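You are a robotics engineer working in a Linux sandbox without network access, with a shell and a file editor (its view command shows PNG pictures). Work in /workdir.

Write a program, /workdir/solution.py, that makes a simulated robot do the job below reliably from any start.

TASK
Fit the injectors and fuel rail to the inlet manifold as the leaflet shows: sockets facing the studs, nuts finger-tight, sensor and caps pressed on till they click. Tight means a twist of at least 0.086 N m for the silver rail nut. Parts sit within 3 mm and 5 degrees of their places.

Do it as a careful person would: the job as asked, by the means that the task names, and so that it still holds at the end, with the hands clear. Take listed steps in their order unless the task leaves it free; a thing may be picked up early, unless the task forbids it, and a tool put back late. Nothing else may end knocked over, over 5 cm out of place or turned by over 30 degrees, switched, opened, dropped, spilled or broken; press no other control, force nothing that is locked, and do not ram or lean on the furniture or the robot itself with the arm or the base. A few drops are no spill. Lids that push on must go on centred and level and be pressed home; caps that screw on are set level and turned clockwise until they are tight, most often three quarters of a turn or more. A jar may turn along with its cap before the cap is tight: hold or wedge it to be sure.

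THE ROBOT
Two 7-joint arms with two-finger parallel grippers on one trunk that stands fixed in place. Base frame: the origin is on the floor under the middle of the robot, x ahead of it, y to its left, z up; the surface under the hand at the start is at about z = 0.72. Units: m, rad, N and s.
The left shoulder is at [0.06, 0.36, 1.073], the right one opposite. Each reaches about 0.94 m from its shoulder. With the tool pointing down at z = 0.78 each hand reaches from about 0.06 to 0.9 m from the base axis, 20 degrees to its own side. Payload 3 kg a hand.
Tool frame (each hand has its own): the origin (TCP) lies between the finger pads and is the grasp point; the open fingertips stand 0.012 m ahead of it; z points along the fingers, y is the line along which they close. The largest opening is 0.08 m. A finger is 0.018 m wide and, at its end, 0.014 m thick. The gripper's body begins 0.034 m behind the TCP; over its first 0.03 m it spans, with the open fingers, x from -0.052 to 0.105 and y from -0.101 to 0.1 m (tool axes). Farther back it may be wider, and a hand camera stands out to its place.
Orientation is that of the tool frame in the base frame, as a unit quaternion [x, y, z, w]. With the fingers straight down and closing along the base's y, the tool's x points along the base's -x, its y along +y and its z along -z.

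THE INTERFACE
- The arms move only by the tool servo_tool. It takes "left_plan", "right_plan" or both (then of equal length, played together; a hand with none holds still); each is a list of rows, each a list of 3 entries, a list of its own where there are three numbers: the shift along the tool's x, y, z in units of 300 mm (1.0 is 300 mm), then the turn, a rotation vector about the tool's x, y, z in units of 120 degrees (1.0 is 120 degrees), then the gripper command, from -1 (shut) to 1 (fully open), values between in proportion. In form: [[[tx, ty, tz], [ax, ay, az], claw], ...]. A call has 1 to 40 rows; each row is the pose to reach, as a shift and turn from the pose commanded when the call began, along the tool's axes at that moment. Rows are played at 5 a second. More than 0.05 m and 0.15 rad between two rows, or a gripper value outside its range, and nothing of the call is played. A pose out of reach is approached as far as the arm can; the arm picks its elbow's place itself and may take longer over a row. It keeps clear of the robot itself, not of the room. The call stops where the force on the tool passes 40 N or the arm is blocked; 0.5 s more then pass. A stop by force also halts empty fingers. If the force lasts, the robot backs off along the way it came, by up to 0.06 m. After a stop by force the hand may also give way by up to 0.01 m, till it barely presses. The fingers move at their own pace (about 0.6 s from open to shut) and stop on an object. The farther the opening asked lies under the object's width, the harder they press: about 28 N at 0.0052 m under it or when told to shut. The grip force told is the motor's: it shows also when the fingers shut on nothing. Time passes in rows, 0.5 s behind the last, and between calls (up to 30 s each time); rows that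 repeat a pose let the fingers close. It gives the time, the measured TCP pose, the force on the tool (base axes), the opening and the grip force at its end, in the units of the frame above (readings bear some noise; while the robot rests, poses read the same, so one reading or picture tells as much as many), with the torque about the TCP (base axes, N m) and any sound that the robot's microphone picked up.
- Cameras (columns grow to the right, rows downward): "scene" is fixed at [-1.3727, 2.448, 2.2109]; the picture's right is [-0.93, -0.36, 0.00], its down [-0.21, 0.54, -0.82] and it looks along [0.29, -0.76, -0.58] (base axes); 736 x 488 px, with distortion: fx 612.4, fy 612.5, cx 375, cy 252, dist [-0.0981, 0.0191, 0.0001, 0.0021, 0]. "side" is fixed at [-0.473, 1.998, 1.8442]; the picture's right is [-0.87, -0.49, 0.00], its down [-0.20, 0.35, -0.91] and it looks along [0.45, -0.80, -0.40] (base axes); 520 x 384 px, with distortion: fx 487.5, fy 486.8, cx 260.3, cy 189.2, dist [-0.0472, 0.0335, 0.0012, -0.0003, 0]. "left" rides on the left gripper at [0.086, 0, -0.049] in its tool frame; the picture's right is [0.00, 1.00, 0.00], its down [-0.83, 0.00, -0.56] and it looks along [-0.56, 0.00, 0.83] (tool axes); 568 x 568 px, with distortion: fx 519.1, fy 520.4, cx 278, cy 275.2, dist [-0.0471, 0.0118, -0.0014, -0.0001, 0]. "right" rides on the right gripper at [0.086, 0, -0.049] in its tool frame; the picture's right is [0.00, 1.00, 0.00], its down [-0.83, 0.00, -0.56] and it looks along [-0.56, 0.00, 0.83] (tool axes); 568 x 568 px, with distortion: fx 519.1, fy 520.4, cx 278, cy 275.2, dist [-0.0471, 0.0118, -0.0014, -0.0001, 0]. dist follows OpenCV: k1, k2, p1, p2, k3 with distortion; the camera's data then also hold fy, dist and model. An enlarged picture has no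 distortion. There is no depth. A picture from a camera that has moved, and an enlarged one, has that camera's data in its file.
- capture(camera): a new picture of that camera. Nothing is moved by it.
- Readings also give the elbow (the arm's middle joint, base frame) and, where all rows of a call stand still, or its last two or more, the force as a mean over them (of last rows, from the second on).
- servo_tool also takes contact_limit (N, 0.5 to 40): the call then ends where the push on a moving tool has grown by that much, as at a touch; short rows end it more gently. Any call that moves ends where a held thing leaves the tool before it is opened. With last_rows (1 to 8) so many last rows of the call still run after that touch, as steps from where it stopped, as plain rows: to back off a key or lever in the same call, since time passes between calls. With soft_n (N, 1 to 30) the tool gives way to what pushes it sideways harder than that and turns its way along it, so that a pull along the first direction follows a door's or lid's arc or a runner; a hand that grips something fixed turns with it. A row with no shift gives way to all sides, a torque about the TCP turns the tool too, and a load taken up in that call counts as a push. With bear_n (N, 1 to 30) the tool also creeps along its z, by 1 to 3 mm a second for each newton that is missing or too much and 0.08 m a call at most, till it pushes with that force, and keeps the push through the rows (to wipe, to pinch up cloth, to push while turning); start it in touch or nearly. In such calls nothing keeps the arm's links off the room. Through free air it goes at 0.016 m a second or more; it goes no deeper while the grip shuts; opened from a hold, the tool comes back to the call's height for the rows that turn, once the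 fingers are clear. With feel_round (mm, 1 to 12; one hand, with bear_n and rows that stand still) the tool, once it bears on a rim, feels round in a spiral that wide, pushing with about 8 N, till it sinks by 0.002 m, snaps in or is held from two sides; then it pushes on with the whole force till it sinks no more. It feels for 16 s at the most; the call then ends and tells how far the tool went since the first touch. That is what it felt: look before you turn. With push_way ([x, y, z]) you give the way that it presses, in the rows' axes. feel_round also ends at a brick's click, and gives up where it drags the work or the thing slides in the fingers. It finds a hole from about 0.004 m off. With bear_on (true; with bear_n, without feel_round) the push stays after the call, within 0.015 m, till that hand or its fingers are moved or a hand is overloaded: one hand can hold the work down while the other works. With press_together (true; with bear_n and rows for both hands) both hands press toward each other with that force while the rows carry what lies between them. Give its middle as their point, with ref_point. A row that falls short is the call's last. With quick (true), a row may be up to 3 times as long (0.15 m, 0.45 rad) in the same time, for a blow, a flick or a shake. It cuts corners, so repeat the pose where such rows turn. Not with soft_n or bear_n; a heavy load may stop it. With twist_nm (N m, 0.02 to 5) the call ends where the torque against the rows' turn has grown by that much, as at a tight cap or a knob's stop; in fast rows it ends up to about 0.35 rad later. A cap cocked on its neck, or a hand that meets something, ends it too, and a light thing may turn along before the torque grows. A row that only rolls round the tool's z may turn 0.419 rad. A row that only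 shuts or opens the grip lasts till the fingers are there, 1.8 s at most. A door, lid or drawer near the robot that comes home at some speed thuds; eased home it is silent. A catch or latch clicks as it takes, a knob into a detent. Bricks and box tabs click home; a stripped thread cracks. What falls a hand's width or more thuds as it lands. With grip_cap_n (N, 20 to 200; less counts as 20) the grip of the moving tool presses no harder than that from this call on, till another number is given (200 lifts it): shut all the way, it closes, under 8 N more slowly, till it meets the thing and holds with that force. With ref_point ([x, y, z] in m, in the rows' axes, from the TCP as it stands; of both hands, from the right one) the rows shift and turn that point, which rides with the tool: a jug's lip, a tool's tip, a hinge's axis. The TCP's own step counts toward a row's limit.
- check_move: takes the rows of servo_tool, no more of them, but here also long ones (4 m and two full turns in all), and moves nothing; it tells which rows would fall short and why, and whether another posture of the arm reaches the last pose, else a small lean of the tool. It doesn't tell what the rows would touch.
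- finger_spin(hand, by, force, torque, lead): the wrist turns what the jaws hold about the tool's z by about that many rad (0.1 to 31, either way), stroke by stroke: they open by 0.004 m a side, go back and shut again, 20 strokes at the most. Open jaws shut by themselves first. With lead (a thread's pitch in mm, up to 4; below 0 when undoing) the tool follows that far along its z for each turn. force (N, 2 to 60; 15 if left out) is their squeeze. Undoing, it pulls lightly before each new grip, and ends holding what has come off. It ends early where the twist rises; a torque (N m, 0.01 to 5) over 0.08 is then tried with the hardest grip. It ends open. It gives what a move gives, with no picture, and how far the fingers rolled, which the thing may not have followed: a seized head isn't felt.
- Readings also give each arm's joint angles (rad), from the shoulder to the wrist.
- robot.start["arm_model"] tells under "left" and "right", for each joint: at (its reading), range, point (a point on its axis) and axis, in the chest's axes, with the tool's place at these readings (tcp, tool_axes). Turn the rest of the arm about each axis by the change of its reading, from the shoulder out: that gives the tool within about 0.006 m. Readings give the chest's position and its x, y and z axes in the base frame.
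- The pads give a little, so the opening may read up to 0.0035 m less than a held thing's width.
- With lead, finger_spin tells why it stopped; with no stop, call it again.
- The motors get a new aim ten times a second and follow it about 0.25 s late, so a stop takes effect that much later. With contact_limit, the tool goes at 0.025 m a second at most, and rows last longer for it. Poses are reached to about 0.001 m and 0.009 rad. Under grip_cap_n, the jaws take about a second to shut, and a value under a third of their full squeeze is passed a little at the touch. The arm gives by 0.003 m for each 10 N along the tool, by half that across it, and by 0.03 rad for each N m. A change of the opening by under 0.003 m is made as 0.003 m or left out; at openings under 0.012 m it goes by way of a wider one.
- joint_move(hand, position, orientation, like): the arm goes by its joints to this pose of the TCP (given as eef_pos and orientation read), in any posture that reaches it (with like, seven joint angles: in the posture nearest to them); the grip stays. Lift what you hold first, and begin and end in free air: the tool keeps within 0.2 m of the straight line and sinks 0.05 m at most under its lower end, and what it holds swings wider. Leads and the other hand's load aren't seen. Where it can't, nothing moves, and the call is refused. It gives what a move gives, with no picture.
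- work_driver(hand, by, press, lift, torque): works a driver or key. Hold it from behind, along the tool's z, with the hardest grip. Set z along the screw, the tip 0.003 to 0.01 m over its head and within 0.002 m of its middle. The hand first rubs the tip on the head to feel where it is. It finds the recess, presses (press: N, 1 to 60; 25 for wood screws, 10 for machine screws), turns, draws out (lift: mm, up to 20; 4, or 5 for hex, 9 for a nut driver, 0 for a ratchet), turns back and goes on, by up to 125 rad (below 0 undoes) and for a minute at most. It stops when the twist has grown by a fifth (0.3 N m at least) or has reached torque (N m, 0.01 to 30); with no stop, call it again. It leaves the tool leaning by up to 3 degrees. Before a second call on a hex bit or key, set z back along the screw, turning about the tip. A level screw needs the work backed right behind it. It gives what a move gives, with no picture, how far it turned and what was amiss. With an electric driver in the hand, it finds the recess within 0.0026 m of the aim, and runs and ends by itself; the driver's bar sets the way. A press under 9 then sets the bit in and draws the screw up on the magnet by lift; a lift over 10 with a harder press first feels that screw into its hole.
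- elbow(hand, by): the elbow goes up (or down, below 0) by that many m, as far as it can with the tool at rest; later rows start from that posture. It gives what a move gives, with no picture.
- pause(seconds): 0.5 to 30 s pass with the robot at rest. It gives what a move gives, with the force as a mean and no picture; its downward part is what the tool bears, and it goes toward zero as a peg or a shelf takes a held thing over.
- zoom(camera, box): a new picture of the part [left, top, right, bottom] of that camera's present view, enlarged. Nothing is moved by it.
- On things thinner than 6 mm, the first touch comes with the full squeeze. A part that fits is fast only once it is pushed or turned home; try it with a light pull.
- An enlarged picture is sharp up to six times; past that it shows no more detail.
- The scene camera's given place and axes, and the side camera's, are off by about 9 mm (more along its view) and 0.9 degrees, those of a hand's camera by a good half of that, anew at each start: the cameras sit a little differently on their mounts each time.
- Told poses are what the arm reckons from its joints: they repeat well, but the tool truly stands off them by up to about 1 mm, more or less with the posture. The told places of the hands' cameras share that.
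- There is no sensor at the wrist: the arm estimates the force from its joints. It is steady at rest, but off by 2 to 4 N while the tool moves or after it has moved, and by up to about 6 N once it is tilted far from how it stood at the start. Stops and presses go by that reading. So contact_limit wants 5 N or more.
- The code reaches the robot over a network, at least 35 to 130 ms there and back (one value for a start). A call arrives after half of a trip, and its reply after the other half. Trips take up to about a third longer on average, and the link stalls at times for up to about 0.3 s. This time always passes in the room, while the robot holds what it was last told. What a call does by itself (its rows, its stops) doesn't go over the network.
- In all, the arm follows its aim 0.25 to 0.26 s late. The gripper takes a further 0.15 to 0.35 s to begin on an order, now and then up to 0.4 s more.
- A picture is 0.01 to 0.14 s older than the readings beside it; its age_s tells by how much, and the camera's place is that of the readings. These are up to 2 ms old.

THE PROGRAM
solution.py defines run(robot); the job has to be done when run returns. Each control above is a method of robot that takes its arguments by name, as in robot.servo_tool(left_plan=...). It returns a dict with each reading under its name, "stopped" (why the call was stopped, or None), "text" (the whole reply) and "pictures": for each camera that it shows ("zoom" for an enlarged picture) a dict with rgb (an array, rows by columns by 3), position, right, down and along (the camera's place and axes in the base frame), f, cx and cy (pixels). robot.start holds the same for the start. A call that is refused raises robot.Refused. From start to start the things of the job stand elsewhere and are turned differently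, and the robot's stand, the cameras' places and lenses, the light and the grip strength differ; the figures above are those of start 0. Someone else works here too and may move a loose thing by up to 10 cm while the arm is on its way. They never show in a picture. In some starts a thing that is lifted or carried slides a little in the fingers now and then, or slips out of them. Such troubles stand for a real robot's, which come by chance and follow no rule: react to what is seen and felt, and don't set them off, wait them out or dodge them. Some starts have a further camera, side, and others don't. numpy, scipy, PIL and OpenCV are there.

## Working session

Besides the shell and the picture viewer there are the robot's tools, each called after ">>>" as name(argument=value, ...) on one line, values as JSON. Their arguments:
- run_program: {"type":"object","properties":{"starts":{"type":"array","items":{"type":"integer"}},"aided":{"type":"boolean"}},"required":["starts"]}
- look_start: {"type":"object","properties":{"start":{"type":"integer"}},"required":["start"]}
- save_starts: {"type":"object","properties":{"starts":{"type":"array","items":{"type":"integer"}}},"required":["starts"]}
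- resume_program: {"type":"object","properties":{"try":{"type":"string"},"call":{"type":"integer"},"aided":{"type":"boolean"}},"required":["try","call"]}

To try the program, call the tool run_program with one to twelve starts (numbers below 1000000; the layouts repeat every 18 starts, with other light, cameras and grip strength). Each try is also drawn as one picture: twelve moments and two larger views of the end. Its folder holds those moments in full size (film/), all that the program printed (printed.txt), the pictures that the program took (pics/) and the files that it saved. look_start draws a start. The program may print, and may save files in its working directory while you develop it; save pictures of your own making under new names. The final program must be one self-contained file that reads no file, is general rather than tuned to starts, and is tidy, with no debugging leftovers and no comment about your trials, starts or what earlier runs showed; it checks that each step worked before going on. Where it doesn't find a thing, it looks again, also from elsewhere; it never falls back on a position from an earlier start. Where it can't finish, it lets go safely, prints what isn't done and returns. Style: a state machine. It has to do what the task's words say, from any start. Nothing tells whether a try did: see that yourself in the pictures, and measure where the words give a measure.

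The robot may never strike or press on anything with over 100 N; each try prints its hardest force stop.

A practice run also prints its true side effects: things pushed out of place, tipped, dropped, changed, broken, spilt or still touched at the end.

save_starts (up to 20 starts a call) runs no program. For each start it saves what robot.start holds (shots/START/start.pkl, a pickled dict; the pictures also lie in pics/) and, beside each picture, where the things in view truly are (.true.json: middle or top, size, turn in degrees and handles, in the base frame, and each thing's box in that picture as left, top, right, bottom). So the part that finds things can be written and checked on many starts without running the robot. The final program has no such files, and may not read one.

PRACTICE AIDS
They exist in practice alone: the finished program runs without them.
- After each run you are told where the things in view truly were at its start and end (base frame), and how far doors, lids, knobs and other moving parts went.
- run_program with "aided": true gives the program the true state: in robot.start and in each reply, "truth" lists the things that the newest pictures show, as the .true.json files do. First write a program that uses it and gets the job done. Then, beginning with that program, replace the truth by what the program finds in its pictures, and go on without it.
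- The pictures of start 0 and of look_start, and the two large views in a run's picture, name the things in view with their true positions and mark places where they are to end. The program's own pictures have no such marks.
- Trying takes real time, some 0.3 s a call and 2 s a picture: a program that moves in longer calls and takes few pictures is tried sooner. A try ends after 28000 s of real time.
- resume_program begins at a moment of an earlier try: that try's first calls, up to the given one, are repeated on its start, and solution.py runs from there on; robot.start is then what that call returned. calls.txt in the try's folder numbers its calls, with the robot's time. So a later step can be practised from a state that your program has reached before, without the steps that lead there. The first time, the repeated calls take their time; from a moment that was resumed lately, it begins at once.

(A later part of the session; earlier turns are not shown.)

```bash
cd /workdir && ./build.sh dev/x_run.py && ./py -c "import ast;ast.parse(open('solution.py').read())" ; cat dev/x_run.py; cat src/g_job.py
```

```text
import pickle,time,os,traceback
np.set_printoptions(precision=2,suppress=True,linewidth=200)
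LOG=[]; SNAP=[]; TXT=open('texts.txt','w'); TR=open('trace.txt','w'); TAG=['']; NCALL=[0]; KEYS=set(); T0=time.time()
def note(*a):
    s=' '.join(str(x) for x in a); TR.write(s+'\n'); TR.flush(); TXT.write('## '+s+'\n')
_call=Link.call
def call(self,control,**a):
    try: r=_call(self,control,**a)
    except Trouble as e: note('   REFUSED',e); raise
    NCALL[0]+=1
    new=set(r)-KEYS
    if new: KEYS.update(new); TXT.write(f'KEYS {sorted(new)}\n')
    arm=a.get('hand') or a.get('camera') or ('left' if 'left_plan' in a else 'right'); other='right_' if arm=='left' else 'left_'
    txt='\n'.join(l for l in r['text'].split('\n') if not l.startswith(('chest','truth',other)) and '_elbow' not in l and 'joints allow' not in l)
    TXT.write(f"--- {NCALL[0]} {TAG[0]} {control} {({k:(len(v) if k.endswith('plan') else v) for k,v in a.items()})}\n{txt[:1500]}\n"); TXT.flush()
    if r.get('stopped') or 'heard:' in r['text']: note('    ',NCALL[0],control,(r.get('stopped') or '')[:110],[l for l in r['text'].split('\n') if l.startswith('heard')] or '')
    self.last=r
    return r
Link.call=call
_look=Arm.look
def look(self,*a,**k):
    v=_look(self,*a,**k); r=self.link.last
    LOG.append(dict(picture=dict(r['pictures']['zoom']),arm=self.name,tag=TAG[0],tool=v.tool,mount=self.camera.mount,opening=self.opening,truth=r.get('truth'),n=NCALL[0]))
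    v.n=len(LOG)-1; v.truth=r.get('truth')
    return v
Arm.look=look
def rel(job,p): return (apply(inverse(job.bench.manifold),p)*1e3).round().astype(int)
def snapshot(job,name):
    B=job.bench; h=job.hop
    SNAP.append(dict(state=name,call=NCALL[0],pics=len(LOG),manifold=B.manifold,leaflet=B.leaflet,outline=B.outline,height=B.height,
        parts=[dict(kind=KINDS.index(p.kind),pose=p.pose,views=[v.n for v in p.views],trust=p.trust,fitted=p.fitted,standing=p.standing,inspected=p.inspected,clicked=p.clicked) for p in B.parts],
        seats=[None if s.part not in B.parts else B.parts.index(s.part) for s in job.seats], arm=job.arm.name,
        cams=[None if a.camera is None else (a.camera.mount,a.camera.cast,a.told_mount) for a in job.arms],
        reading={k:v for k,v in job.link.reading.items() if k not in ('pictures','text','truth')},
        held=B.parts.index(job.held) if job.held in B.parts else None, home=job.home,
        hop=None if h is None else dict(h._asdict(),arm=h.arm.name,part=B.parts.index(h.part) if h.part in B.parts else None,seat=None if h.seat is None else (job.seats+HOLDERS).index(h.seat))))
def describe(job):
    h=job.hop; G=h.grip
    where='SEAT' if h.seat and h.seat.final else 'holder%s'%(h.seat.spot,) if h.seat else 'spot%s'%(h.target[:2,3].round(2),)
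    return f"{h.arm.name[0]} {h.part.kind.name} at {rel(job,h.part.point)} -> {where} c{h.cost:.1f} th{np.degrees(np.arccos(np.clip(-G[2,2],-1,1))):.0f} pick{np.degrees(np.arccos(np.clip(-h.pick[2,2],-1,1))):.0f} tip{apply(G,(0,0,.012))[2]*1e3:.0f} w{h.width*1e3:.0f}+{(h.opening-h.width)*1e3:.0f}"
def traced(name):
    f=getattr(Job,name)
    def g(self):
        TAG[0]=name; snapshot(self,name); t=time.process_time(); n=len(LOG); h=self.hop
        note(f"[{len(SNAP)-1}] t{self.link.reading['t']:.0f} c{NCALL[0]} p{n} {name}")
        try: nxt=f(self)
        except Trouble as e: note('    TROUBLE',e); raise
        except Exception: note('    CRASH',traceback.format_exc()); print('CRASH'); raise
        if name in ('choose','approach','replan','extract') and self.hop is not h and self.hop is not None: note('    ',describe(self))
        if name=='carry' and h is not None: d=inverse(h.grip)@self.hop.grip; note('     slide',(d[:3,3]*1e3).round(1),(rotation_vector(d)/DEG).round(1),'drift',((self.home[:3,3]-(self.hop.target@self.hop.grip)[:3,3])*1e3).round(1),'open %.1f'%(self.arm.opening*1e3))
        if name=='insert': note('     left %.1f'%(self.height_left()*1e3))
        if name in('calibrate','search'): note('     missing',{k.name:self.bench.missing(k) for k in KINDS if self.bench.missing(k)})
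        if time.process_time()-t>5: note('     cpu %.1f'%(time.process_time()-t))
        return nxt
    g.__name__=name; setattr(Job,name,g)
for _n in [n for n in ('survey calibrate search choose approach pick carry put_down insert tighten release check review recover finish give_up inspect extract shove clear replan set_aside retighten').split() if hasattr(Job,n)]: traced(_n)
_near=Bench.near_seat
def near(self,part,home,views):
    s=_near(self,part,home,views)
    note('     near_seat',len(views),part.kind.name,None if s is None else (((apply(s,part.kind.key)-apply(home,part.kind.key))*1e3).round(1),(rotation_vector(inverse(home)@s)/DEG).round(1)))
    return s
Bench.near_seat=near
_refit=Bench.refit
def refit(self,part,views):
    s=_refit(self,part,views)
    note('     refit',None if s is None else (((s.point-part.point)*1e3).round(1),'%.0f deg'%(gap(s.pose,part.pose)[1]/DEG),'sharp %.2f'%s.sharp))
    return s
Bench.refit=refit
_inh=Bench.in_hand
def inh(self,part,view,w):
    T,sure=_inh(self,part,view,w)
    if not sure: note('     UNSURE')
    if view.truth:
        c=apply(T,part.kind.shape.middle); t=min(view.truth,key=lambda t:norm(c-t['centre'])); R=view.tool[:3,:3]
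        note('     in_hand truth-guess',((t['centre']-apply(part.pose,part.kind.shape.middle))*1e3).round(1),'truth-fit',((t['centre']-c)*1e3).round(1),'tilt',t['tilt'],'fit %.0f'%(angle(T[:3,2],EZ)/DEG),'yaw',t['yaw'])
    return T,sure
Bench.in_hand=inh
def restore(job,S):
    B=job.bench; B.manifold,B.leaflet,B.outline,B.height=S['manifold'],S['leaflet'],S['outline'],S['height']
    B.parts=[Part(KINDS[p['kind']],p['pose'],[],p['trust'],0,0,p['fitted'],p['standing'],p['inspected'],p['clicked']) for p in S['parts']]
    for s,k in zip(job.seats,S['seats']): s.part=None if k is None else B.parts[k]
    for a,(m,c,t) in zip(job.arms,S['cams']): a.camera=Camera(m); a.camera.cast=c; a.told_mount=t
    job.arm=job.arms[S['arm']=='right']; job.views=None; job.home=S['home']
    job.held=None if S['held'] is None else B.parts[S['held']]
    job.seat=next((s for s in job.seats if s.part is None),None)
    h=S['hop']
    if h and h['part'] is not None: job.hop=Hop(**dict(h,arm=job.arms[h['arm']=='right'],part=B.parts[h['part']],seat=None if h['seat'] is None else (job.seats+HOLDERS)[h['seat']]))
RESUME=None     # (run folder, snapshot number)
SETUP=None
def run(robot):
    if RESUME:
        S0=pickle.load(open('/workdir/shots/0/start.pkl','rb'))
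        robot.start['pictures']=S0['pictures']; robot.start.setdefault('arm_model',S0['arm_model'])
    job=Job(robot)
    try:
        if RESUME:
            S=pickle.load(open(f'/workdir/runs/{RESUME[0]}/snap.pkl','rb'))[RESUME[1]]; restore(job,S)
            if job.held is not None:
                job.arm.aim=job.hop.width-6*MM if job.held.kind is SEAL else 0
            job.survey=getattr(job,S['state'])
        if SETUP: SETUP(job)
        job.run()
    except Exception:
        note(traceback.format_exc()); raise
    finally:
        note('END t',job.link.reading['t'],'real %.0f'%(time.time()-T0)); snapshot(job,'end')
        pickle.dump(SNAP,open('snap.pkl','wb')); pickle.dump(LOG,open('log.pkl','wb'))
# ---------------------------------------------------------------------------------------------
# The job
# ---------------------------------------------------------------------------------------------

SWEEP = [(0.46, 0.14, 0.42), (0.67, 0.14, 0.3), (0.67, 0.47, 0.3), (0.46, 0.47, 0.42)]     # x, y and pitch
SECOND_SWEEP = [(0.36, 0.30, 0.3), (0.56, 0.0, 0.1), (0.74, 0.25, 0.45), (0.70, 0.60, 0.45), (0.42, 0.62, 0.2)]
SNAPPING = (*CAPS, SENSOR)
PITCH, THREAD = 1.25 * MM, 7.5 * MM         # a nut slides on till it is so far above its seat
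BARE_STUD = 19 * MM                         # fingers that end a stroke less far apart have had no nut between them
TWIST = 0.13                                # N m, half as much again as is asked
HOVER = 15 * MM
GENTLE = 3 * MM                             # a row's length where a part comes down
SETBACKS = (Trouble, ValueError, cv2.error)     # the last two come of pictures that can't be fitted
PATIENCE = 120                              # states for one seat


class Job:
    """The state machine. Each state is a method that gives the next one, or raises Trouble."""

    def __init__(self, robot):
        self.link = Link(robot)
        self.arms = [Arm(self.link, name) for name in ('left', 'right')]
        self.bench = Bench()
        self.seats = leaflet_seats()
        self.arm = self.arms[1]         # the one at work; the other is parked before it moves
        self.views = []
        self.seat = self.hop = None
        self.hemmed = None              # a part that no neat grip takes to its seat
        self.held = None                # the part in the hand
        self.home = None                # the tool's pose with that part in its place
        self.sought = None              # where a lost part was last
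        self.clues = []                 # the views in which it was missed
        self.shunned = []               # tool poses that have failed
        self.misses = 0                 # how often the held part has not got to its place
        self.review_due = False

    def run(self):
        state = self.survey
        while state is not None:
            seat = self.seat or self.seats[-1]
            seat.effort += 1
            try:
                state = state() if seat.effort < PATIENCE else self.give_up()
            except SETBACKS as trouble:
                print(f'Trouble in {state.__name__}: {trouble}')
                seat.effort += 3
                state = self.recover

    # ----- helpers -----

    def use(self, arm):
        if arm is not self.arm:
            self.park()
            self.arm = arm
        return arm

    def park(self):
        self.arm.travel(pose(DOWN, (0.4, 0.6 * self.arm.side, 1.12)), self.bench)

    def sweep(self, stations):
        """Wide views from above the bench."""
        for arm in self.arms:
            for x, y, pitch in stations:
                tool = pose(DOWN @ turn(pitch * EY), (x, y * arm.side, 1.12))
                if np.isfinite(arm.chain.solve(tool[None])[1][0]):
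                    self.use(arm).travel(tool, self.bench, opening=WIDE)
                    yield arm.look()

    def views_of(self, point, arms, directions, distances=(0.3, 0.38, 0.46), radius=None):
        """Views of a point from some slants and headings, each by the first arm that can take it."""
        for slant, heading in directions:
            for arm in arms:
                if (tool := arm.viewpoint(point, distances, slant * DEG, heading * DEG, self.bench)) is not None:
                    self.use(arm).travel(tool, self.bench, opening=WIDE)
                    yield arm.look(point if radius else None, radius)
                    break

    def nearest_arms(self, point):
        return sorted(self.arms, key=lambda arm: -arm.side * point[1] - 0.1 * (arm is self.arm))

    def planner(self, part, arms=None):
        return Planner(self.bench, arms or self.arms, part, self.shunned)

    def follow_hand(self):
        self.held.pose = self.arm.tool @ inverse(self.hop.grip)

    def is_holding(self):
        return self.arm.opening > max(self.arm.aim + 0.7 * MM, 3.5 * MM)

    def let_go(self):
        arm = self.arm
        if self.held is not None:
            arm.grip(self.hop.width + 7 * MM)
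        self.held = None
        arm.go(arm.tool @ shift(z=-0.015), step=0.008)
        arm.go(arm.tool @ shift(z=0.015 - BACK_OFF), step=0.025, rest=1)

    def lose(self, part, views=()):
        self.bench.forget(part)
        self.sought, self.clues, self.held = part.point, list(views), None

    def height_left(self):
        return self.arm.tool[2, 3] - self.home[2, 3]

    # ----- finding things -----

    def survey(self):
        """Find the bench top, the manifold and the leaflet."""
        bench = self.bench
        for stations in (SWEEP, SECOND_SWEEP):
            self.views += self.sweep(stations)
            bench.find_outline(self.views)
            bench.manifold = bench.find_large(MANIFOLD, PLATE, self.views, [0.02])
            if bench.manifold is not None:
                bench.leaflet = bench.find_large(LEAFLET, PAPER, self.views, [0.05, 0.12, 0.2])
                return self.calibrate
        return self.give_up

    def calibrate(self):
        """Measure the manifold's place and the cameras' mounts together, then find the parts."""
        bench, fits = self.bench, []
        for arm in self.arms[::-1]:
            views = list(self.views_of(apply(bench.manifold, (0.01, 0, 0.06)), [arm], ((35, -65), (5, -10), (45, 0), (35, 65))))
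            self.views += views
            if views:
                fits.append((*fit_edges(MANIFOLD, bench.manifold, views, (10, 10, 3, 0, 0, 3), 8 * MM, calibrate=True), arm, views))
        if not fits:
            return self.give_up
        best = max(fits, key=lambda fit: fit[1])[0]
        agreeing = [T for T, *_ in fits if gap(T, best)[0] < 2.5 * MM]
        for T, _, arm, views in fits:
            if gap(T, best)[0] >= 2.5 * MM:
                arm.camera.mount = arm.told_mount
                fit_edges(MANIFOLD, best, views, (1, 1, 1, 0, 0, 0.2), 10 * MM, calibrate=True)
        bench.manifold = between(agreeing[0], agreeing[-1], 0.5)
        bench.height = bench.manifold[2, 3] + 0.5 * MM
        bench.scan(self.views)
        self.views = None
        return self.choose

    def search(self):
        """Look round, first where a lost part was last, till all parts of the next seat's kind are found."""
        def around(point, directions):
            return self.views_of(point, self.nearest_arms(point), directions) if point is not None else ()
        middle = apply(self.bench.manifold, (0.01, 0, 0.03))
        looks = itertools.chain(around(self.sought, ((10, 0), (30, 70), (30, -70))), self.sweep(SWEEP),
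                                around(middle, ((0, 0), (25, 100), (25, -100), (15, 180))), self.sweep(SECOND_SWEEP))
        views, self.sought, self.clues = self.clues, None, []
        self.bench.scan(views)
        while self.bench.missing(self.seat.kind) and (view := next(looks, None)):
            views = views[-2:] + [view]
            self.bench.scan(views, [view])
        if not self.bench.loose(self.seat.kind):
            self.seat.effort += PATIENCE // 4
            print(f'No {self.seat.kind.name} is to be seen')
        return self.choose

    # ----- moving a part -----

    def choose(self):
        """Take the leaflet's next seat, and plan a hop for one of the parts that fit it."""
        seat = next((seat for seat in self.seats if seat.part is None), None)
        if seat is not self.seat:
            self.seat, self.shunned = seat, []
            self.review_due |= seat is None or seat.kind is RAIL
        if self.review_due:
            return self.review
< truncated lines 277-284 >
...     routes = {part: self.planner(part).route(part.pose, seat, part.standing) for part in parts}
        self.hemmed = next((part for part, hop in routes.items() if hop is None), None)
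        if self.hemmed is not None:
            return self.extract if self.hemmed.inspected else self.inspect
        self.hop = (max if seat.kind is INJECTOR and not self.shunned else min)(routes.values(), key=lambda hop: hop.cost)
        return self.approach

    def close_views(self, part, arms):
        shape, heading = part.kind.shape, (0, 50, -50)[part.refusals % 3]
        directions = (30, heading + 60), (30, heading - 60)
        return list(self.views_of(apply(part.pose, shape.middle), arms, directions, (0.2, 0.26, 0.32), shape.radius + 0.025))

    def inspect(self):
        """Look closely at a part for which no grip was found."""
        part = self.hemmed
        views = self.close_views(part, self.nearest_arms(part.point))
        seen = self.bench.refit(part, views)
        if seen is None:
            self.lose(part, views)
            return self.search
        part.pose, part.views, part.inspected = seen.pose, seen.views, True
        return self.choose

    def extract(self):
        """Plan a longer route for that part, or any pinch that takes it, or else a neighbour, to a free spot."""
        part = self.hemmed
        skin = apply(part.pose, part.kind.shape.skin)
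        gaps = {other: distance(other.solids, skin).min() for other in self.bench.parts if not other.fitted}
        pinched = (self.planner(other).extraction() for other in sorted(gaps, key=gaps.get) if gaps[other] < 0.025)
        hop = self.planner(part).route(part.pose, self.seat, part.standing, spots=2) or next(filter(None, pinched), None)
        if hop is None:
            print(f'No grip reaches one {part.kind.name}')
            part.refusals, part.inspected = part.refusals + 1, False
            return self.choose
        self.hop = hop
        return self.approach

    def approach(self):
        """Bring the open hand before the part, and look whether it lies as thought."""
        hop, bench = self.hop, self.bench
        arm, part, shape = self.use(hop.arm), hop.part, hop.part.kind.shape
        before = hop.pick @ shift(z=-BACK_OFF)
        unsure = not bench.in_sight(part, before @ arm.camera.mount) or (not part.standing and bench.leans(part.kind, part.pose))
        views = self.close_views(part, [arm]) if unsure and not part.inspected else []
        self.shunned.append(hop.pick)
        arm.travel(before, bench, opening=hop.opening)
        self.shunned.pop()
        views.append(arm.look(apply(part.pose, shape.middle), shape.radius + 0.02))
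        seen = bench.refit(part, views)
        if seen is None:
            self.lose(part, views)
            return self.search
        strayed = norm(seen.point - part.point)
        part.pose, part.views, part.inspected = seen.pose, seen.views, True
        planner = self.planner(part, [arm])
        hop = (planner.extraction(part.pose @ hop.grip) if hop.rough
               else next(iter(planner.hops(part.pose, part.standing, hop.target[None], hop.seat, 40)), None))
        if hop is None:
            return self.choose
        self.hop = hop
        length, swept = gap(arm.tool, self.hop.pick @ shift(z=-BACK_OFF))
        return self.pick if length < 0.015 and swept < 0.25 and strayed < 6 * MM else self.approach

    def pick(self):
        hop, arm, part = self.hop, self.arm, self.hop.part
        self.shunned.append(hop.pick)
        part.inspected = False
        arm.go(hop.pick @ shift(z=-0.05), opening=hop.opening)
        if arm.creep(hop.pick @ shift(z=-0.016), 10) > 4 * MM or arm.creep(hop.pick) > 2.5 * MM:
            raise Trouble('the fingers have met something')
        x, _, z = apply(inverse(hop.pick), arm.tool[:3, 3])
        arm.grip(hop.width - 6 * MM if part.kind is SEAL else 0)
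        as_planned = -(6.8 if part.kind is SEAL else 3.5) * MM < arm.opening - hop.width < 2.5 * MM
        if not self.is_holding() or not (as_planned or hop.rough):
            arm.grip(hop.opening)
            raise Trouble(f'the grip on the {part.kind.name} is wrong')
        self.hop, self.held, self.misses = hop._replace(grip=hop.grip @ shift(x, 0, z)), part, 0
        caught = arm.creep(moved(arm.tool, hop.lift), 15) > 8 * MM
        if not self.is_holding():
            self.held = None
            raise Trouble(f'the {part.kind.name} has fallen back')
        part.standing, part.views = False, []
        if caught:
            raise Trouble(f'the {part.kind.name} is caught')
        self.shunned.pop()
        return self.carry

    def carry(self):
        """Hold the part over its target, and see there how both really stand."""
        hop, arm, part, bench = self.hop, self.arm, self.held, self.bench
        self.follow_hand()
        if not self.is_holding():
            raise Trouble(f'the {part.kind.name} has slipped out')
        over = moved(hop.target @ hop.grip, ((hop.seat.way * MM if hop.seat else 0.03 * hop.rough) + HOVER) * EZ)
        arm.travel(over, bench, part)
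        self.follow_hand()
        view = arm.look(apply(part.pose, 0.4 * part.kind.shape.middle), max(0.045, part.kind.shape.radius + 0.01))
        seen, sure = bench.in_hand(part, view, hop.width)
        self.hop = hop._replace(grip=inverse(seen) @ view.tool) if sure else hop
        self.follow_hand()
        if not self.is_holding():
            raise Trouble(f'the {part.kind.name} has slipped out')
        if hop.seat and not sure and self.seat.effort < PATIENCE // 2:
            return self.set_aside
        drift = bench.drift(view, hop.seat.shape) if hop.seat else np.zeros(3)
        self.home = moved(hop.target @ self.hop.grip, drift)
        length, swept = gap(hop.grip, self.hop.grip)
        if length > 5 * MM or swept > 6 * DEG or (hop.seat and not self.planner(part).fits(arm, self.home, hop.width)):
            self.misses += 0.5
            return self.replan
        return self.insert if hop.seat else self.put_down

    def replan(self):
        """Find where the held part can go with the grip that it has; after two misses, put it down."""
        self.follow_hand()
        self.review_due |= self.misses >= 2
        hop = self.planner(self.held, [self.arm]).onward(self.hop, self.seat if self.misses < 2 else None)
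        if hop is None or self.misses > 5:
            return self.set_aside
        self.hop = hop
        return self.carry

    def set_aside(self):
        """Lower the held part onto a free spot as it is, and look for it there."""
        arm, part = self.arm, self.held
        low = apply(part.pose, part.kind.shape.corners)[:, 2].min()
        spot = self.planner(part, [arm]).free_spots()[0]
        arm.travel(pose(arm.tool, spot + (arm.tool[2, 3] - low + 0.06) * EZ), self.bench, part)
        arm.creep(moved(arm.tool, -0.07 * EZ), 6)
        self.follow_hand()
        self.let_go()
        self.lose(part)
        return self.search

    def put_down(self):
        self.arm.creep(moved(self.home, -2 * MM * EZ), 6, GENTLE)
        return self.release

    def insert(self):
        """Lower the part into its seat, feeling for the hole if it lands on the rim."""
        arm, seat = self.arm, self.hop.seat
        snaps, clicks = seat.final and seat.kind in SNAPPING, self.link.clicks
        end = THREAD if seat.kind is NUT else 0
        lodged = end + (2.2 if seat.kind in (NUT, SEAL) else 4.5) * MM
        arm.creep(moved(self.home, (seat.way + 3) * MM * EZ))
        for limit in (7, 13):
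            if self.height_left() > end + 1.5 * MM:
                arm.creep(moved(self.home, -2 * MM * EZ), limit, GENTLE)
        if self.height_left() > lodged:
            arm.push(10, feel_round=4)
        if self.height_left() > lodged:
            arm.creep(moved(arm.tool, -(self.height_left() + 2 * MM) * EZ), 8)
        if self.height_left() > lodged or not self.is_holding():
            raise Trouble(f'the {seat.kind.name} does not go in')
        for force in (14, 22, 30) if snaps else ():
            if self.link.clicks == clicks:
                arm.press(force)
        self.held.clicked = self.link.clicks > clicks
        if seat.kind is NUT:
            self.held.pose = moved(self.hop.target, THREAD * EZ)
            self.home = moved(self.home, np.clip(self.height_left() - THREAD, -1.5 * MM, 1.5 * MM) * EZ)
            return self.tighten
        return self.release

    def tighten(self):
        """Run the nut down, keeping the fingers level with it, till it has twice withstood the twist."""
        arm, nut = self.arm, self.hop.part
        self.held, above, firm = None, nut.pose[2, 3] - self.hop.target[2, 3], 0
        for stint in range(8):
            if stint or arm.aim > 0:
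                level = pose(swing(arm.tool[:3, 2], self.home[:3, 2]) @ arm.tool, self.home[:3, 3] + max(above, 0) * EZ)
                arm.creep(level)
            reply = self.link.call('finger_spin', hand=arm.name, by=15.5, lead=PITCH / MM, torque=TWIST)
            arm.aim = arm.opening
            above -= float(reply.get('fingers rolled', 0)) / (2 * math.pi) * PITCH
            firm = firm + 1 if any(word in (reply['stopped'] or '') for word in ('twist', 'too hard')) else 0
            if firm == 2 or above < -5 * MM:
                break
        nut.clicked = firm == 2
        if arm.opening < BARE_STUD:
            self.let_go()
            self.lose(nut)
            return self.search
        return self.release

    def release(self):
        hop = self.hop
        self.let_go()
        hop.part.pose, hop.part.standing = hop.target, hop.seat is not None
        if hop.seat is None:
            hop.part.pose = hop.part.kind.settled(hop.target, self.bench.height)
        return self.check if hop.seat and hop.seat.final else self.choose

    # ----- checking -----

    def check(self):
        """See that the part sits in its seat."""
        seat, part = self.seat, self.hop.part
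        view = self.arm.look(apply(part.pose, part.kind.shape.middle), max(0.04, part.kind.shape.radius + 0.01))
        if self.sits(seat, part, [view]) and (part.clicked or part.kind not in (*SNAPPING, NUT)):
            seat.part, part.fitted = part, True
            return self.choose
        print(f'The {part.kind.name} is not home yet')
        if part not in self.bench.parts:
            return self.search
        x, y, z = part.pose[:3, 3] - self.hop.target[:3, 3]
        return self.retighten if part.kind is NUT and math.hypot(x, y) < 3 * MM and z < THREAD + 2 * MM else self.choose

    def retighten(self):
        """Come back to a nut that has taken its thread but isn't tight."""
        arm, hop = self.use(self.hop.arm), self.hop
        self.home = hop.target @ hop.grip
        arm.travel(self.home @ shift(z=-BACK_OFF), self.bench, opening=hop.width + 10 * MM)
        return self.tighten

    def sits(self, seat, part, views):
        """Whether a part sits in its seat; in doubt it is looked at closely. If not, what is known of it follows suit."""
        bench = self.bench
        for close, most, steepest in ((False, 1.2 * MM * len(views), 2.5 * DEG), (True, 2.5 * MM, 4 * DEG)):
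            views = self.close_views(part, self.nearest_arms(part.point)) + views if close else views
            home = moved(seat.home(bench), bench.drift(views[0], MANIFOLD))
            seen = bench.near_seat(part, home, views)
            if seen is not None:
                swept = gap(seen, home)[1] if part.kind.symmetry == 1 else angle(seen[:3, 2], home[:3, 2]) / 1.5
                if norm(apply(seen, part.kind.key) - apply(home, part.kind.key)) < most and swept < steepest:
                    return True
        if seen is None:
            self.lose(part, views)
        else:
            part.pose, part.views, part.standing, part.inspected = seen, views, True, True
        return False

    def review(self):
        """Look over the fitted parts that nothing sits on yet, and take back those that aren't in their seats."""
        done = [seat for seat in self.seats if seat.part is not None]
        seats = [seat for seat in done if seat.redone < 3 and not any(later.covers(seat) for later in done)]
        middle, views = apply(self.bench.manifold, (0, 0, 0.1)), {seat: [] for seat in seats}
        for _ in self.views_of(middle, self.nearest_arms(middle), ((30, 50), (30, -50)) if seats else ()):
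            for seat in seats:
                views[seat].append(self.arm.look(seat.part.point, seat.kind.shape.radius + 0.03))
        self.review_due = False
        for seat in seats:
            if not self.sits(seat, seat.part, views[seat]):
                print(f'The {seat.kind.name} has not stayed in its place')
                seat.part.fitted, seat.part = False, None
                seat.redone += 1
        return self.choose

    # ----- trouble and the end -----

    def recover(self):
        """Get clear, and take up the job again from what the hand still holds."""
        arm, hop, low = self.arm, self.hop, self.arm.tool[2, 3] < self.bench.height + 0.22
        if self.held is not None:
            self.follow_hand()
            if self.is_holding():
                self.misses += 1
                self.shunned.append(hop.target @ hop.grip)
                if not low or arm.creep(moved(arm.tool, 0.04 * EZ), 15) < 0.03:
                    return self.replan
                self.follow_hand()
                seated = gap(self.held.pose, hop.target)[0] < 0.02
                self.hop = hop._replace(target=self.held.pose, seat=hop.seat if seated else None)
                return self.release
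            self.review_due = True
            if hop.seat and norm((self.held.pose - hop.target)[:2, 3]) < 6 * MM:
                self.held.clicked = False
                return self.release
            self.lose(self.held)
            self.sought = arm.tool[:3, 3] * (1, 1, 0) + self.bench.height * EZ
        if low:
            arm.creep(arm.tool @ shift(z=-0.05), 15)
        if self.views is not None:
            return self.survey
        self.bench.scan([arm.look()])
        return self.choose if self.sought is None else self.search

    def finish(self):
        self.park()
        print('The job is done.')

    def give_up(self):
        """Set down what is held, take the hand clear, and say what is left."""
        try:
            if self.held is not None and self.is_holding():
                self.arm.creep(moved(self.arm.tool, -0.3 * EZ), 6)
                self.arm.grip(self.hop.width + 7 * MM)
            self.arm.creep(self.arm.tool @ shift(z=-0.05), 15)
            self.park()
        except SETBACKS as trouble:
            print(f'The hand could not be parked: {trouble}')
        left = Counter(seat.kind.name for seat in self.seats if seat.part is None)
        print('Not done:', ', '.join(f'{count} x {name}' for name, count in left.items()) or 'the last look')


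def run(robot):
    Job(robot).run()
```

```bash
cd /workdir && cat src/f_plan.py
```

```text
# ---------------------------------------------------------------------------------------------
# Grips, and the route of a part to its seat
# ---------------------------------------------------------------------------------------------

@dataclass(eq=False)
class Seat:
    """A place in the manifold's frame where a part goes straight down by some way till it is home (mm)."""
    kind: Kind
    spot: tuple
    height: float
    way: float
    final: bool = True
    part: Part = None
    effort: int = 0         # how many states have been spent on it
    redone: int = 0

    def home(self, bench):
        return bench.manifold @ shift(*np.array([*self.spot, self.height]) * MM)

    def targets(self, bench):
        """The poses that the part may have in it."""
        return self.home(bench) @ spins(12 if not self.final else ROUND if self.kind.symmetry > 1 else 1)

    def covers(self, other):
        """Whether a part in it sits on one in another seat."""
        return (self.kind, other.kind) in ((RAIL, INJECTOR), (RAIL, SPACER), (NUT, RAIL)) or (
            (self.kind, other.kind) == (INJECTOR, SEAL) and self.spot == other.spot)

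    @property
    def shape(self):
        return MANIFOLD if self.final else RACK if self.kind is INJECTOR else BLOCK

    @property
    def sunk(self):
        """How much of the part ends up inside a hole."""
        return self.way * MM if self.kind in (SEAL, INJECTOR, SENSOR) else 0.0


def leaflet_seats():
    return ([Seat(SEAL, spot, 56.5, 4) for spot in BOSSES] + [Seat(INJECTOR, spot, 44.5, 24) for spot in BOSSES]
            + [Seat(SPACER, spot, 109, 46) for spot in STUDS] + [Seat(RAIL, (0, 0), 115, 16)]
            + [Seat(NUT, spot, 143, 12) for spot in STUDS]
            + [Seat(RED_CAP, VALVE, 143, 12), Seat(YELLOW_CAP, NIPPLE, 72, 12), Seat(SENSOR, PORT, 67.5, 13)])


HOLDERS = [Seat(INJECTOR, spot, 6, 24, False) for spot in RACK_HOLES] + [Seat(SENSOR, BLOCK_HOLE, 7, 13, False)]

# Where the pads may bear (mm): across a width, between two heights on the z of a frame in the part.
Hold = namedtuple('Hold', 'width low high levels azimuths breadth toll frame', defaults=[(0,), (0,), 0, np.eye(4)])
ACROSS = [middle + by for middle in (90, 270) for by in (-45, -30, -20, -12, -6, 0, 6, 12, 20, 30, 45)] + [0, 180]
HOLDS = {
    SEAL: [Hold(19, 0.5, 11.5, (6, 9, 11.5, 14.5, 16))],
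    SPACER: [Hold(17, 0.5, 29.5, (10, 17, 23, 28))],
    NUT: [Hold(13, 2, 11, (6.5, 9, 12, 14), breadth=(-3, 3)), Hold(16.5, 0.5, 10.5, (-1, 1, 3, 5.5, 8, 11), (83, 90, 97), toll=3)],
    RED_CAP: [Hold(15, 0.5, 16.5, (2, 5, 8, 11, 14, 17, 20))],
    YELLOW_CAP: [Hold(15, 0.5, 16.5, (2, 5, 8, 11, 14, 17, 20))],
    INJECTOR: [Hold(17, 24, 66.5, (28, 33, 38), ACROSS), Hold(17, 24, 66.5, (56, 62), (0, 180)),
               Hold(30.5, 51, 61.5, (56, 59), (90, 270), frame=shift(-6.75 * MM)),
               Hold(9.1, 2, 24, (13,), ACROSS, toll=2), Hold(11.4, 67, 78, (77,), ACROSS, toll=2),
               Hold(11.8, 9, 21, (17, 20, 23), (90, 270), (-5, 0, 5), 1, shift(z=56.2 * MM) @ turn(-90 * DEG * EY))],
    SENSOR: [Hold(21.8, 15, 27, (15, 18, 21, 24, 27, 30), (0, 180), (-6, 0, 6)),
             Hold(37.9, 17.5, 26.5, (16, 19, 22, 25, 28), (90, 270), (-5, 0, 5), frame=shift(-7 * MM))],
    RAIL: [Hold(18.8, 13, 26, (21, 24), (90, 270), (-8, 0, 8), abs(y) / 40, shift(y=y * MM)) for y in (0, -12, 12)]
          + [Hold(21, 0.5, 10, (2, 4), (0, 180), toll=4)]
          + [Hold(20, 20, 50, (38, 44), (0, 180), toll=4, frame=shift(0, y * MM, 26 * MM) @ turn(-90 * DEG * EY)) for _, y in STUDS],
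}
TILTS = np.array([0, 12, 24, 36, 48, 63, 70, 80, 90, 105, 120, 135, 155, 180]) * DEG
BACK_OFF = 0.06
ROLL = 0.56             # how steeply the line that the fingers close along may slope
Grips = namedtuple('Grips', 'tools widths costs depths')
Hop = namedtuple('Hop', 'arm part grip width opening pick lift target seat cost rough', defaults=[False])


@cache
def grips_of(kind):
    """The ways to hold a part: the tool's pose in its frame, the width, the cost and the fingers' lowest point."""
    found = []
    for width, low, high, levels, azimuths, breadth, toll, frame in HOLDS[kind]:
        lines = np.array([(u, 0, z) for u in breadth for z in np.arange(low, high, 0.25)]) * MM
        for tilt, level, bite in itertools.product([*TILTS, *-TILTS[1:-1]], levels, (9, 6.5, 4.5, 3, *[0] * (len(breadth) > 2))):
            T = shift(z=level * MM) @ turn(tilt * EY) @ DOWN @ shift(z=(bite - 12) * MM)
            u, _, z = apply(inverse(T), lines).T / MM
            inside = np.minimum(9 - np.abs(u), 8.5 - np.abs(z - 3.5))
            length = 0.25 * (inside > 0.8).sum() / len(breadth)
            if length > 2.5 and inside.max() > 2.2 and (bite == 9 or abs(math.sin(tilt)) > 0.7):
                cost = (4.5 / length) ** 2 + (2.6 / inside.max()) ** 2 + 0.25 * abs(math.sin(tilt)) + toll
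                found += [(frame @ turn(azimuth * DEG * EZ) @ T, width * MM, cost) for azimuth in azimuths]
    tools, widths, costs = map(np.array, zip(*found))
    free = HAND_FIELD.least(tools, kind.shape.skin) > 3.5 * MM
    for back in (0, 12 * MM, 24 * MM):
        room = batched(lambda some, openings: distance(kind.shape.solids, spread_out(some, finger_points(openings))).min(1),
                       tools @ shift(z=-back), widths + 5 * MM)
        free &= room > (0.3 if kind is NUT else 1.8) * MM
    return Grips(tools[free], widths[free], costs[free], spread_out(tools[free], FINGER.corners)[..., 2].min(1))


def pinches(tools, points):
    """What it costs to close the pads on a body's points from some tool poses; the poses centred on it; its widths."""
    x, y, z = np.moveaxis((points[None] - tools[:, None, :3, 3]).astype(np.float32) @ tools[:, :3, :3].astype(np.float32), -1, 0)
    inside = np.minimum(9 * MM - np.abs(x), 8.5 * MM - np.abs(z - 3.5 * MM))

    def bounds(where):
        return np.where(where, y, -1).max(1), np.where(where, y, 1).min(1)
    (high, low), (high_in, low_in) = bounds(inside > 0), bounds(inside > 3 * MM)
    most, least = bounds((np.abs(x) < 11 * MM) & (z < 13 * MM))
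    touches = [(inside > 0) & (np.abs(y - side[:, None]) < 0.6 * MM) for side in (high, low)]
    a, b = (np.stack([(x * touch).sum(1), (z * touch).sum(1)], 1) / (touch.sum(1)[:, None] + 1e-9) for touch in touches)
    width = np.maximum(high - low, 1 * MM)
    cost = ((high - low - high_in + low_in) / (1.2 * MM)) ** 2 + (norm(a - b) / width / 0.4) ** 2
    cost += ((most - least - width) / (2 * MM)) ** 2 + norm(tools[:, :3, 3] - points.mean(0)) / 0.05
    cost[(high_in - low_in < 6 * MM) | (most - least > 0.06)] = np.inf
    return cost, risen(tools, tools[:, :3, 1] * (most + least)[:, None] / 2), most - least


def risen(poses, by):
    poses = poses.copy()
    poses[:, :3, 3] += by
    return poses


def tightness(room, least, snug):
    """What it costs to have only so much room."""
    return np.where(room > least, (snug / np.maximum(room, 1e-6)) ** 2, np.inf)


def add_costs(cost, *tests):
    """Add to the costs what each test says of those that are still finite."""
    for test in tests:
        if len(left := np.flatnonzero(np.isfinite(cost))):
            cost[left] += test(left)
    return cost


class Planner:
    """Finds the next hop of a part: to its seat if a grip allows, else to a holder or a free spot first."""

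    def __init__(self, bench, arms, part, shunned=()):
        self.bench, self.arms, self.part, self.kind = bench, arms, part, part.kind
        self.room, self.grips = Room(bench, part), grips_of(part.kind)
        self.shunned, self.exits = shunned, {}

    def upright(self, poses):
        """For each pose of the part and each grip, whether the hand comes from above and clears the bench."""
        rows = np.einsum('pj,gjk->pgk', poses[:, 2], self.grips.tools)
        possible = (np.abs(rows[..., 1]) < ROLL) & (rows[..., 2] < -0.15)
        low = np.minimum((rows[possible, :3] @ HAND.corners.T).min(1) - 3 * MM, (rows[possible, :3] @ FINGER.corners.T).min(1))
        possible[possible] = low + rows[possible, 3] > self.bench.height + 0.5 * MM
        return possible

    def blocked(self, tools, openings, way):
        """Infinite where the hand can't move by a way, else zero."""
        cost = np.zeros(len(tools))
        for share in (0.3, 1.0):
            there = risen(tools, share * way)
            add_costs(cost, lambda k: np.where(self.room.body(there[k]) > 2 * MM, 0, np.inf),
                      lambda k: np.where(self.room.fingers(there[k], openings[k], floor=2) > 1.2 * MM, 0, np.inf))
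        return cost

    def narrowness(self, tools, openings):
        """The cost of the hand's standing in poses, and of backing out of them."""
        return add_costs(np.zeros(len(tools)), lambda k: tightness(self.room.body(tools[k]), 2 * MM, 5.5 * MM),
                         lambda k: tightness(self.room.fingers(tools[k], openings[k], floor=2), 1.2 * MM, 2 * MM),
                         lambda k: self.blocked(tools[k], openings[k], -tools[k, :3, 2] * BACK_OFF))

    def fits(self, arm, tool, width):
        """Whether the hand can stand in a pose at all."""
        tools = tool[None]
        return self.room.hand(tools, width)[0] > 0 and np.isfinite(self.effort(arm, tools)[0])

    def effort(self, arm, tools):
        """What it costs an arm to stand in poses and to back out of them."""
        postures, strain = arm.chain.solve(tools)
        backed, arrived = arm.chain.pursue(postures, tools @ shift(z=-BACK_OFF), 3)
        across = np.maximum(-arm.side * tools[:, 1, 3] - 0.15, 0)
        clear = self.room.links(arm.chain.forward(postures)[2]) > 0
        folded = np.maximum(backed[:, 3] - 2.58, 0) / 0.1
        return np.where(arrived & clear, strain + 8 * across + folded ** 2, np.inf)

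    def shyness(self, tools):
        """A cost for each time that a pose like one of these has failed."""
        cost = np.zeros(len(tools))
        for failed in self.shunned:
            away, alike = norm(tools[:, :3, 3] - failed[:3, 3]), np.einsum('nij,ij->nj', tools[:, :3, :3], failed[:3, :3])
            cost += 2 * (away < 12 * MM) * (alike.sum(1) > 2.9) + 0.7 * (away < 40 * MM) * (alike[:, 2] > 0.97)
        return cost

    def ways_out(self, T):
        """The ways to draw the part out from among the things round it, steepest first."""
        if T.tobytes() not in self.exits:
            ways = [EZ] + [apply(spin @ turn(slant * DEG * EY), EZ) for slant in (20, 38, 55) for spin in spins(8)]
            free = (way for way in ways if self.room.around(risen(np.array([T] * 4), np.outer((8, 16, 26, 40), way) * MM),
                                                            self.kind.shape.skin).min() > -1.5 * MM)
            first = next(free, EZ)
            self.exits[T.tobytes()] = [0.04 * way for way in (first, *itertools.islice(free, 0 if first is EZ else 3))]
        return self.exits[T.tobytes()]

    def picks(self, T, tools, widths, standing):
        """The costs of taking the part with some tool poses, with the openings to come with and the ways to lift it."""
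        openings = widths + 5 * MM
        cost = self.narrowness(tools, openings) + 3 * np.abs(tools[:, 2, 1]) + 1.5
        least = self.room.fingers(tools, openings, floor=9)
        for margin, relief in ((8 * MM, 1.0), (14 * MM, 0.5)):
            wider = (self.room.fingers(tools, widths + margin, floor=9) > np.minimum(least - 0.1 * MM, margin / 3)) & (openings > widths + margin / 2)
            openings, cost = np.where(wider, widths + margin, openings), cost - relief * wider
        lifts, stuck = np.zeros((len(tools), 3)), np.isfinite(cost)
        for way in [0.04 * EZ] if standing else self.ways_out(T):
            free = np.isfinite(add_costs(np.where(stuck, 0, np.inf), lambda k: self.blocked(tools[k], widths[k], way)))
            lifts[free], cost[free], stuck = way, cost[free] + 2 * (1 - unit(way)[2]), stuck & ~free
        lifts[stuck] = -tools[stuck, :3, 2] * 0.05
        cost[stuck] += np.inf if standing else 1.0
        return cost + self.shyness(tools), openings, lifts

    def placings(self, arm, tools, widths, seat, cost):
        """The costs of bringing the part down and letting go of it with some tool poses, added to those given."""
        cost = cost + self.shyness(tools) + 3 * np.abs(tools[:, 2, 1]) * (seat is None)
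        return add_costs(cost, lambda k: self.effort(arm, tools[k]),
                         lambda k: self.narrowness(tools[k], widths[k] + 6 * MM),
                         lambda k: self.blocked(tools[k], widths[k], EZ * ((seat.way if seat else 0) + 25) * MM))

    def hops(self, T, standing, targets, seat, bound):
        """The best hops from a pose to some others that cost less than a bound, cheapest first."""
        grips, poses, best = self.grips, self.kind.likenesses(T), {}
        can_pick, can_place = self.upright(poses), self.upright(targets)
        static = grips.costs + np.where(can_pick.any(0) & can_place.any(0), 0, np.inf)
        if seat:
            static[grips.depths < seat.sunk + 1.2 * MM] = np.inf
        if seat and seat.final:
            static += (5 if self.kind is not NUT else 1e4) * (1 + grips.tools[:, 2, 2])
        order = np.argsort(static)[:(static < bound).sum()]
        size = max(4, 400 // max(len(poses), len(targets)))
        for chunk in (order[first:first + size] for first in range(0, len(order), size)):
            if static[chunk[0]] + 0.8 > min([bound] + [hop.cost for hop in best.values()]):
                break
            p, g = np.nonzero(can_pick[:, chunk])
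            taking = poses[p] @ grips.tools[chunk[g]]
            base, openings, lifts = self.picks(T, taking, grips.widths[chunk[g]], standing)
            for arm in self.arms:
                turning = norm(rotation_vector(inverse(arm.tool) @ taking))
                cost = add_costs(base + static[chunk[g]] + 0.15 * turning, lambda k: self.effort(arm, taking[k]))
                taken = {g[k]: k for k in np.argsort(cost)[:(cost < bound).sum()][::-1]}
                t, h = np.nonzero(can_place[:, chunk] & np.isin(np.arange(len(chunk)), list(taken)))
                placing, widths = targets[t] @ grips.tools[chunk[h]], grips.widths[chunk[h]]
                total = self.placings(arm, placing, widths, seat, np.array([cost[taken[k]] for k in h]))
                for k in np.flatnonzero(total < bound):
                    j = taken[h[k]]
                    hop = Hop(arm, self.part, grips.tools[chunk[h[k]]], widths[k], openings[j], taking[j], lifts[j], targets[t[k]],
                              seat, total[k] + np.dot((1.5, 0.1), gap(taking[j], placing[k])))
                    best[t[k]] = min(hop, best.get(t[k], hop), key=lambda hop: hop.cost)
        found = []
        for arm in dict.fromkeys(hop.arm for hop in best.values()):
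            hops = [hop for hop in best.values() if hop.arm is arm]
            postures, _ = arm.chain.solve(np.array([tool for hop in hops for tool in (hop.pick, hop.target @ hop.grip)]))
            found += [hop._replace(cost=hop.cost + 0.1 * swept ** 2) for hop, swept in zip(hops, norm(postures[::2] - postures[1::2]))]
        return sorted(found, key=lambda hop: hop.cost)

    def free_spots(self):
        """Places on the bench with room all round: one near the part that some arm reaches, and one that all reach."""
        spots = np.array([(x, y, self.bench.height) for x in np.arange(0.39, 0.7, 0.03) for y in np.arange(-0.42, 0.61, 0.03)])
        room = distance(self.room.solids, spots + 0.01 * EZ, 0.3) - self.kind.shape.radius
        cost = 20 * np.maximum(0.07 - room, 0) + 3 * np.abs(spots[:, 0] - 0.54) + 2 * self.bench.hazard(spots + 0.12 * EZ)
        cost += 100 * (room < 0.015) + 10 * (0.14 - distance(self.room.solids, spots + 0.07 * EZ, 0.14))
        stretch = np.array([20 * np.maximum(norm(spots + 0.2 * EZ - arm.chain.points[0]) - 0.7, 0) for arm in self.arms])
        near = spots[np.argmin(cost + stretch.min(0) + 2 * norm(spots - self.part.point))]
        middle = spots[np.argmin(cost + stretch.max(0) + 2 * np.abs(spots[:, 1]))]
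        return [near, middle] if norm(near - middle) > 0.05 else [near]

    def stops(self, T, standing, spots):
        """Where the part may be put down on its way: sets of poses, each with its holder or None."""
        for holder in HOLDERS if not standing else ():
            above = risen(holder.home(self.bench)[None], 0.035 * EZ)
            if holder.kind is self.kind and self.room.around(above, self.kind.shape.skin)[0] > 4 * MM:
                yield holder.targets(self.bench), holder
        kind = self.kind
        turns = [norm(rotation_vector(kind.off_rest(T, rest))) for rest in kind.rests[:kind.steady]]
        for k, spot in itertools.product(np.argsort(turns), self.free_spots()) if spots else ():
            yield shift(*spot) @ kind.landings(kind.rests[k], kind.lean * DEG * (turns[k] > 1)), None

    def route(self, T, seat, standing=False, spots=1, bound=40):
        """The first hop of a cheap route from a pose to a seat, with the cost of the whole route; or None."""
        found = self.hops(T, standing, seat.targets(self.bench), seat, bound)[:1]
        usual = 5.0 if self.kind in (INJECTOR, SENSOR) else 1.0
        for targets, holder in self.stops(T, standing, spots):
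            ahead = 2.5 if holder else 4.0 + usual
            least = min([bound] + [hop.cost for hop in found])
            if least < ahead + (4.0 if holder else 3.0):
                continue
            for hop in self.hops(T, standing, targets, holder, least - ahead)[:3 if holder else 4 + 2 * spots]:
                toll = 1.5 if holder else 3.0
                there = hop.target if holder else self.kind.settled(hop.target, self.bench.height)
                if rest := self.route(there, seat, bool(holder), 0 if holder else spots - 1, least - hop.cost - toll):
                    found.append(hop._replace(cost=hop.cost + rest.cost + toll))
                    least = found[-1].cost
                    if rest.cost + toll < ahead + 2:
                        break
        return min(found, key=lambda hop: hop.cost, default=None)

    def onward(self, hop, seat):
        """For a part that is already held: the hop to a seat, if one is given and will do, or to a stop; or None."""
        options = [(seat.targets(self.bench), seat, 0)] if seat and not hop.rough else []
        options += [(targets, holder, 5 if holder else 8) for targets, holder in self.stops(self.part.pose, hop.rough, 1)]
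        as_held = resting(self.kind.shape, self.part.pose, self.kind.key)
        options += [(shift(*spot) @ spins(12) @ as_held, None, 12) for spot in self.free_spots()]
        found = []
        for targets, where, toll in options:
            tools = targets @ hop.grip
            possible = (np.abs(tools[:, 2, 1]) < ROLL) & (tools[:, 2, 2] < (-0.99 if where and self.kind is NUT else -0.1))
            cost = toll + 0.15 * norm(rotation_vector(inverse(hop.arm.tool) @ tools))
            cost = self.placings(hop.arm, tools, np.full(len(tools), hop.width), where, np.where(possible, cost, np.inf))
            found += [hop._replace(target=T, seat=where, cost=c) for T, c in zip(targets, cost) if np.isfinite(c)]
        return min(found, key=lambda hop: hop.cost, default=None)

    def pinch_costs(self, tools, points):
        """The costs of pinches that need not be neat, which fall steadily toward poses that have room."""
        def shortage(room, wanted):
            return (np.maximum(wanted - room, 0) / (1.5 * MM)) ** 2
        cost, tools, widths = map(np.concatenate, zip(*(pinches(some, points) for some in np.array_split(tools, len(tools) // 200 + 1))))
        add_costs(cost, lambda k: shortage(self.room.fingers(tools[k], widths[k] + 5 * MM, floor=1.5), 3.5 * MM),
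                  lambda k: shortage(np.minimum(self.room.body(tools[k]), HAND_FIELD.least(tools[k], points[::8])), 6 * MM),
                  lambda k: shortage(self.room.body(tools[k] @ shift(z=-0.02)), 5 * MM) + self.shyness(tools[k]))
        near = np.flatnonzero(cost < 20)
        cost[cost >= 20] += 20
        if len(near):
            cost[near] += np.minimum.reduce([self.effort(arm, tools[near]) for arm in self.arms] + [np.full(len(near), 20)])
        return cost, tools, widths

    def extraction(self, start=None):
        """A hop to a free spot, with any pinch that there is room for, near a given one or anywhere; or None."""
        T, random = self.part.pose, np.random.default_rng([len(self.shunned), self.part.refusals])
        points = apply(T, self.kind.shape.surface(1.5 * MM, 2.5 * MM))
        if start is None:
            tools = DOWN @ spins(360)[random.integers(360, size=12000)]
            tools = jittered(risen(tools, random.choice(points, len(tools)) + 3 * MM * EZ), 3 * MM, (0.25, 0.45, 0), random)
        else:
            tools = jittered(np.array([start] * 300), 1 * MM, 0.03, random)
        cost, tools, widths = self.pinch_costs(tools, points)
        cost, tools, widths = (values[np.argsort(cost)[:40]] for values in (cost, tools, widths))
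        for scale in np.geomspace(1 if start is None else 0.4, 0.15, 14):
            tries = self.pinch_costs(jittered(np.repeat(tools, 15, 0), 1.5 * MM * scale, 0.08 * scale, random), points)
            best = tries[0].reshape(-1, 15).argmin(1) + 15 * np.arange(len(tools))
            better = tries[0][best] < cost
            cost[better], tools[better], widths[better] = (values[best][better] for values in tries)
        extra, openings, lifts = self.picks(T, tools, widths, False)
        cost += extra
        for k in np.argsort(cost)[:(cost < 30).sum()]:
            efforts = {arm: self.effort(arm, tools[k:k + 1])[0] for arm in self.arms}
            for arm in sorted(self.arms, key=efforts.get):
                hop = Hop(arm, self.part, inverse(T) @ tools[k], widths[k], openings[k], tools[k], lifts[k], None, None, 0, True)
                if np.isfinite(efforts[arm]) and (hop := self.onward(hop, None)):
                    return hop._replace(cost=cost[k])
        return None
```

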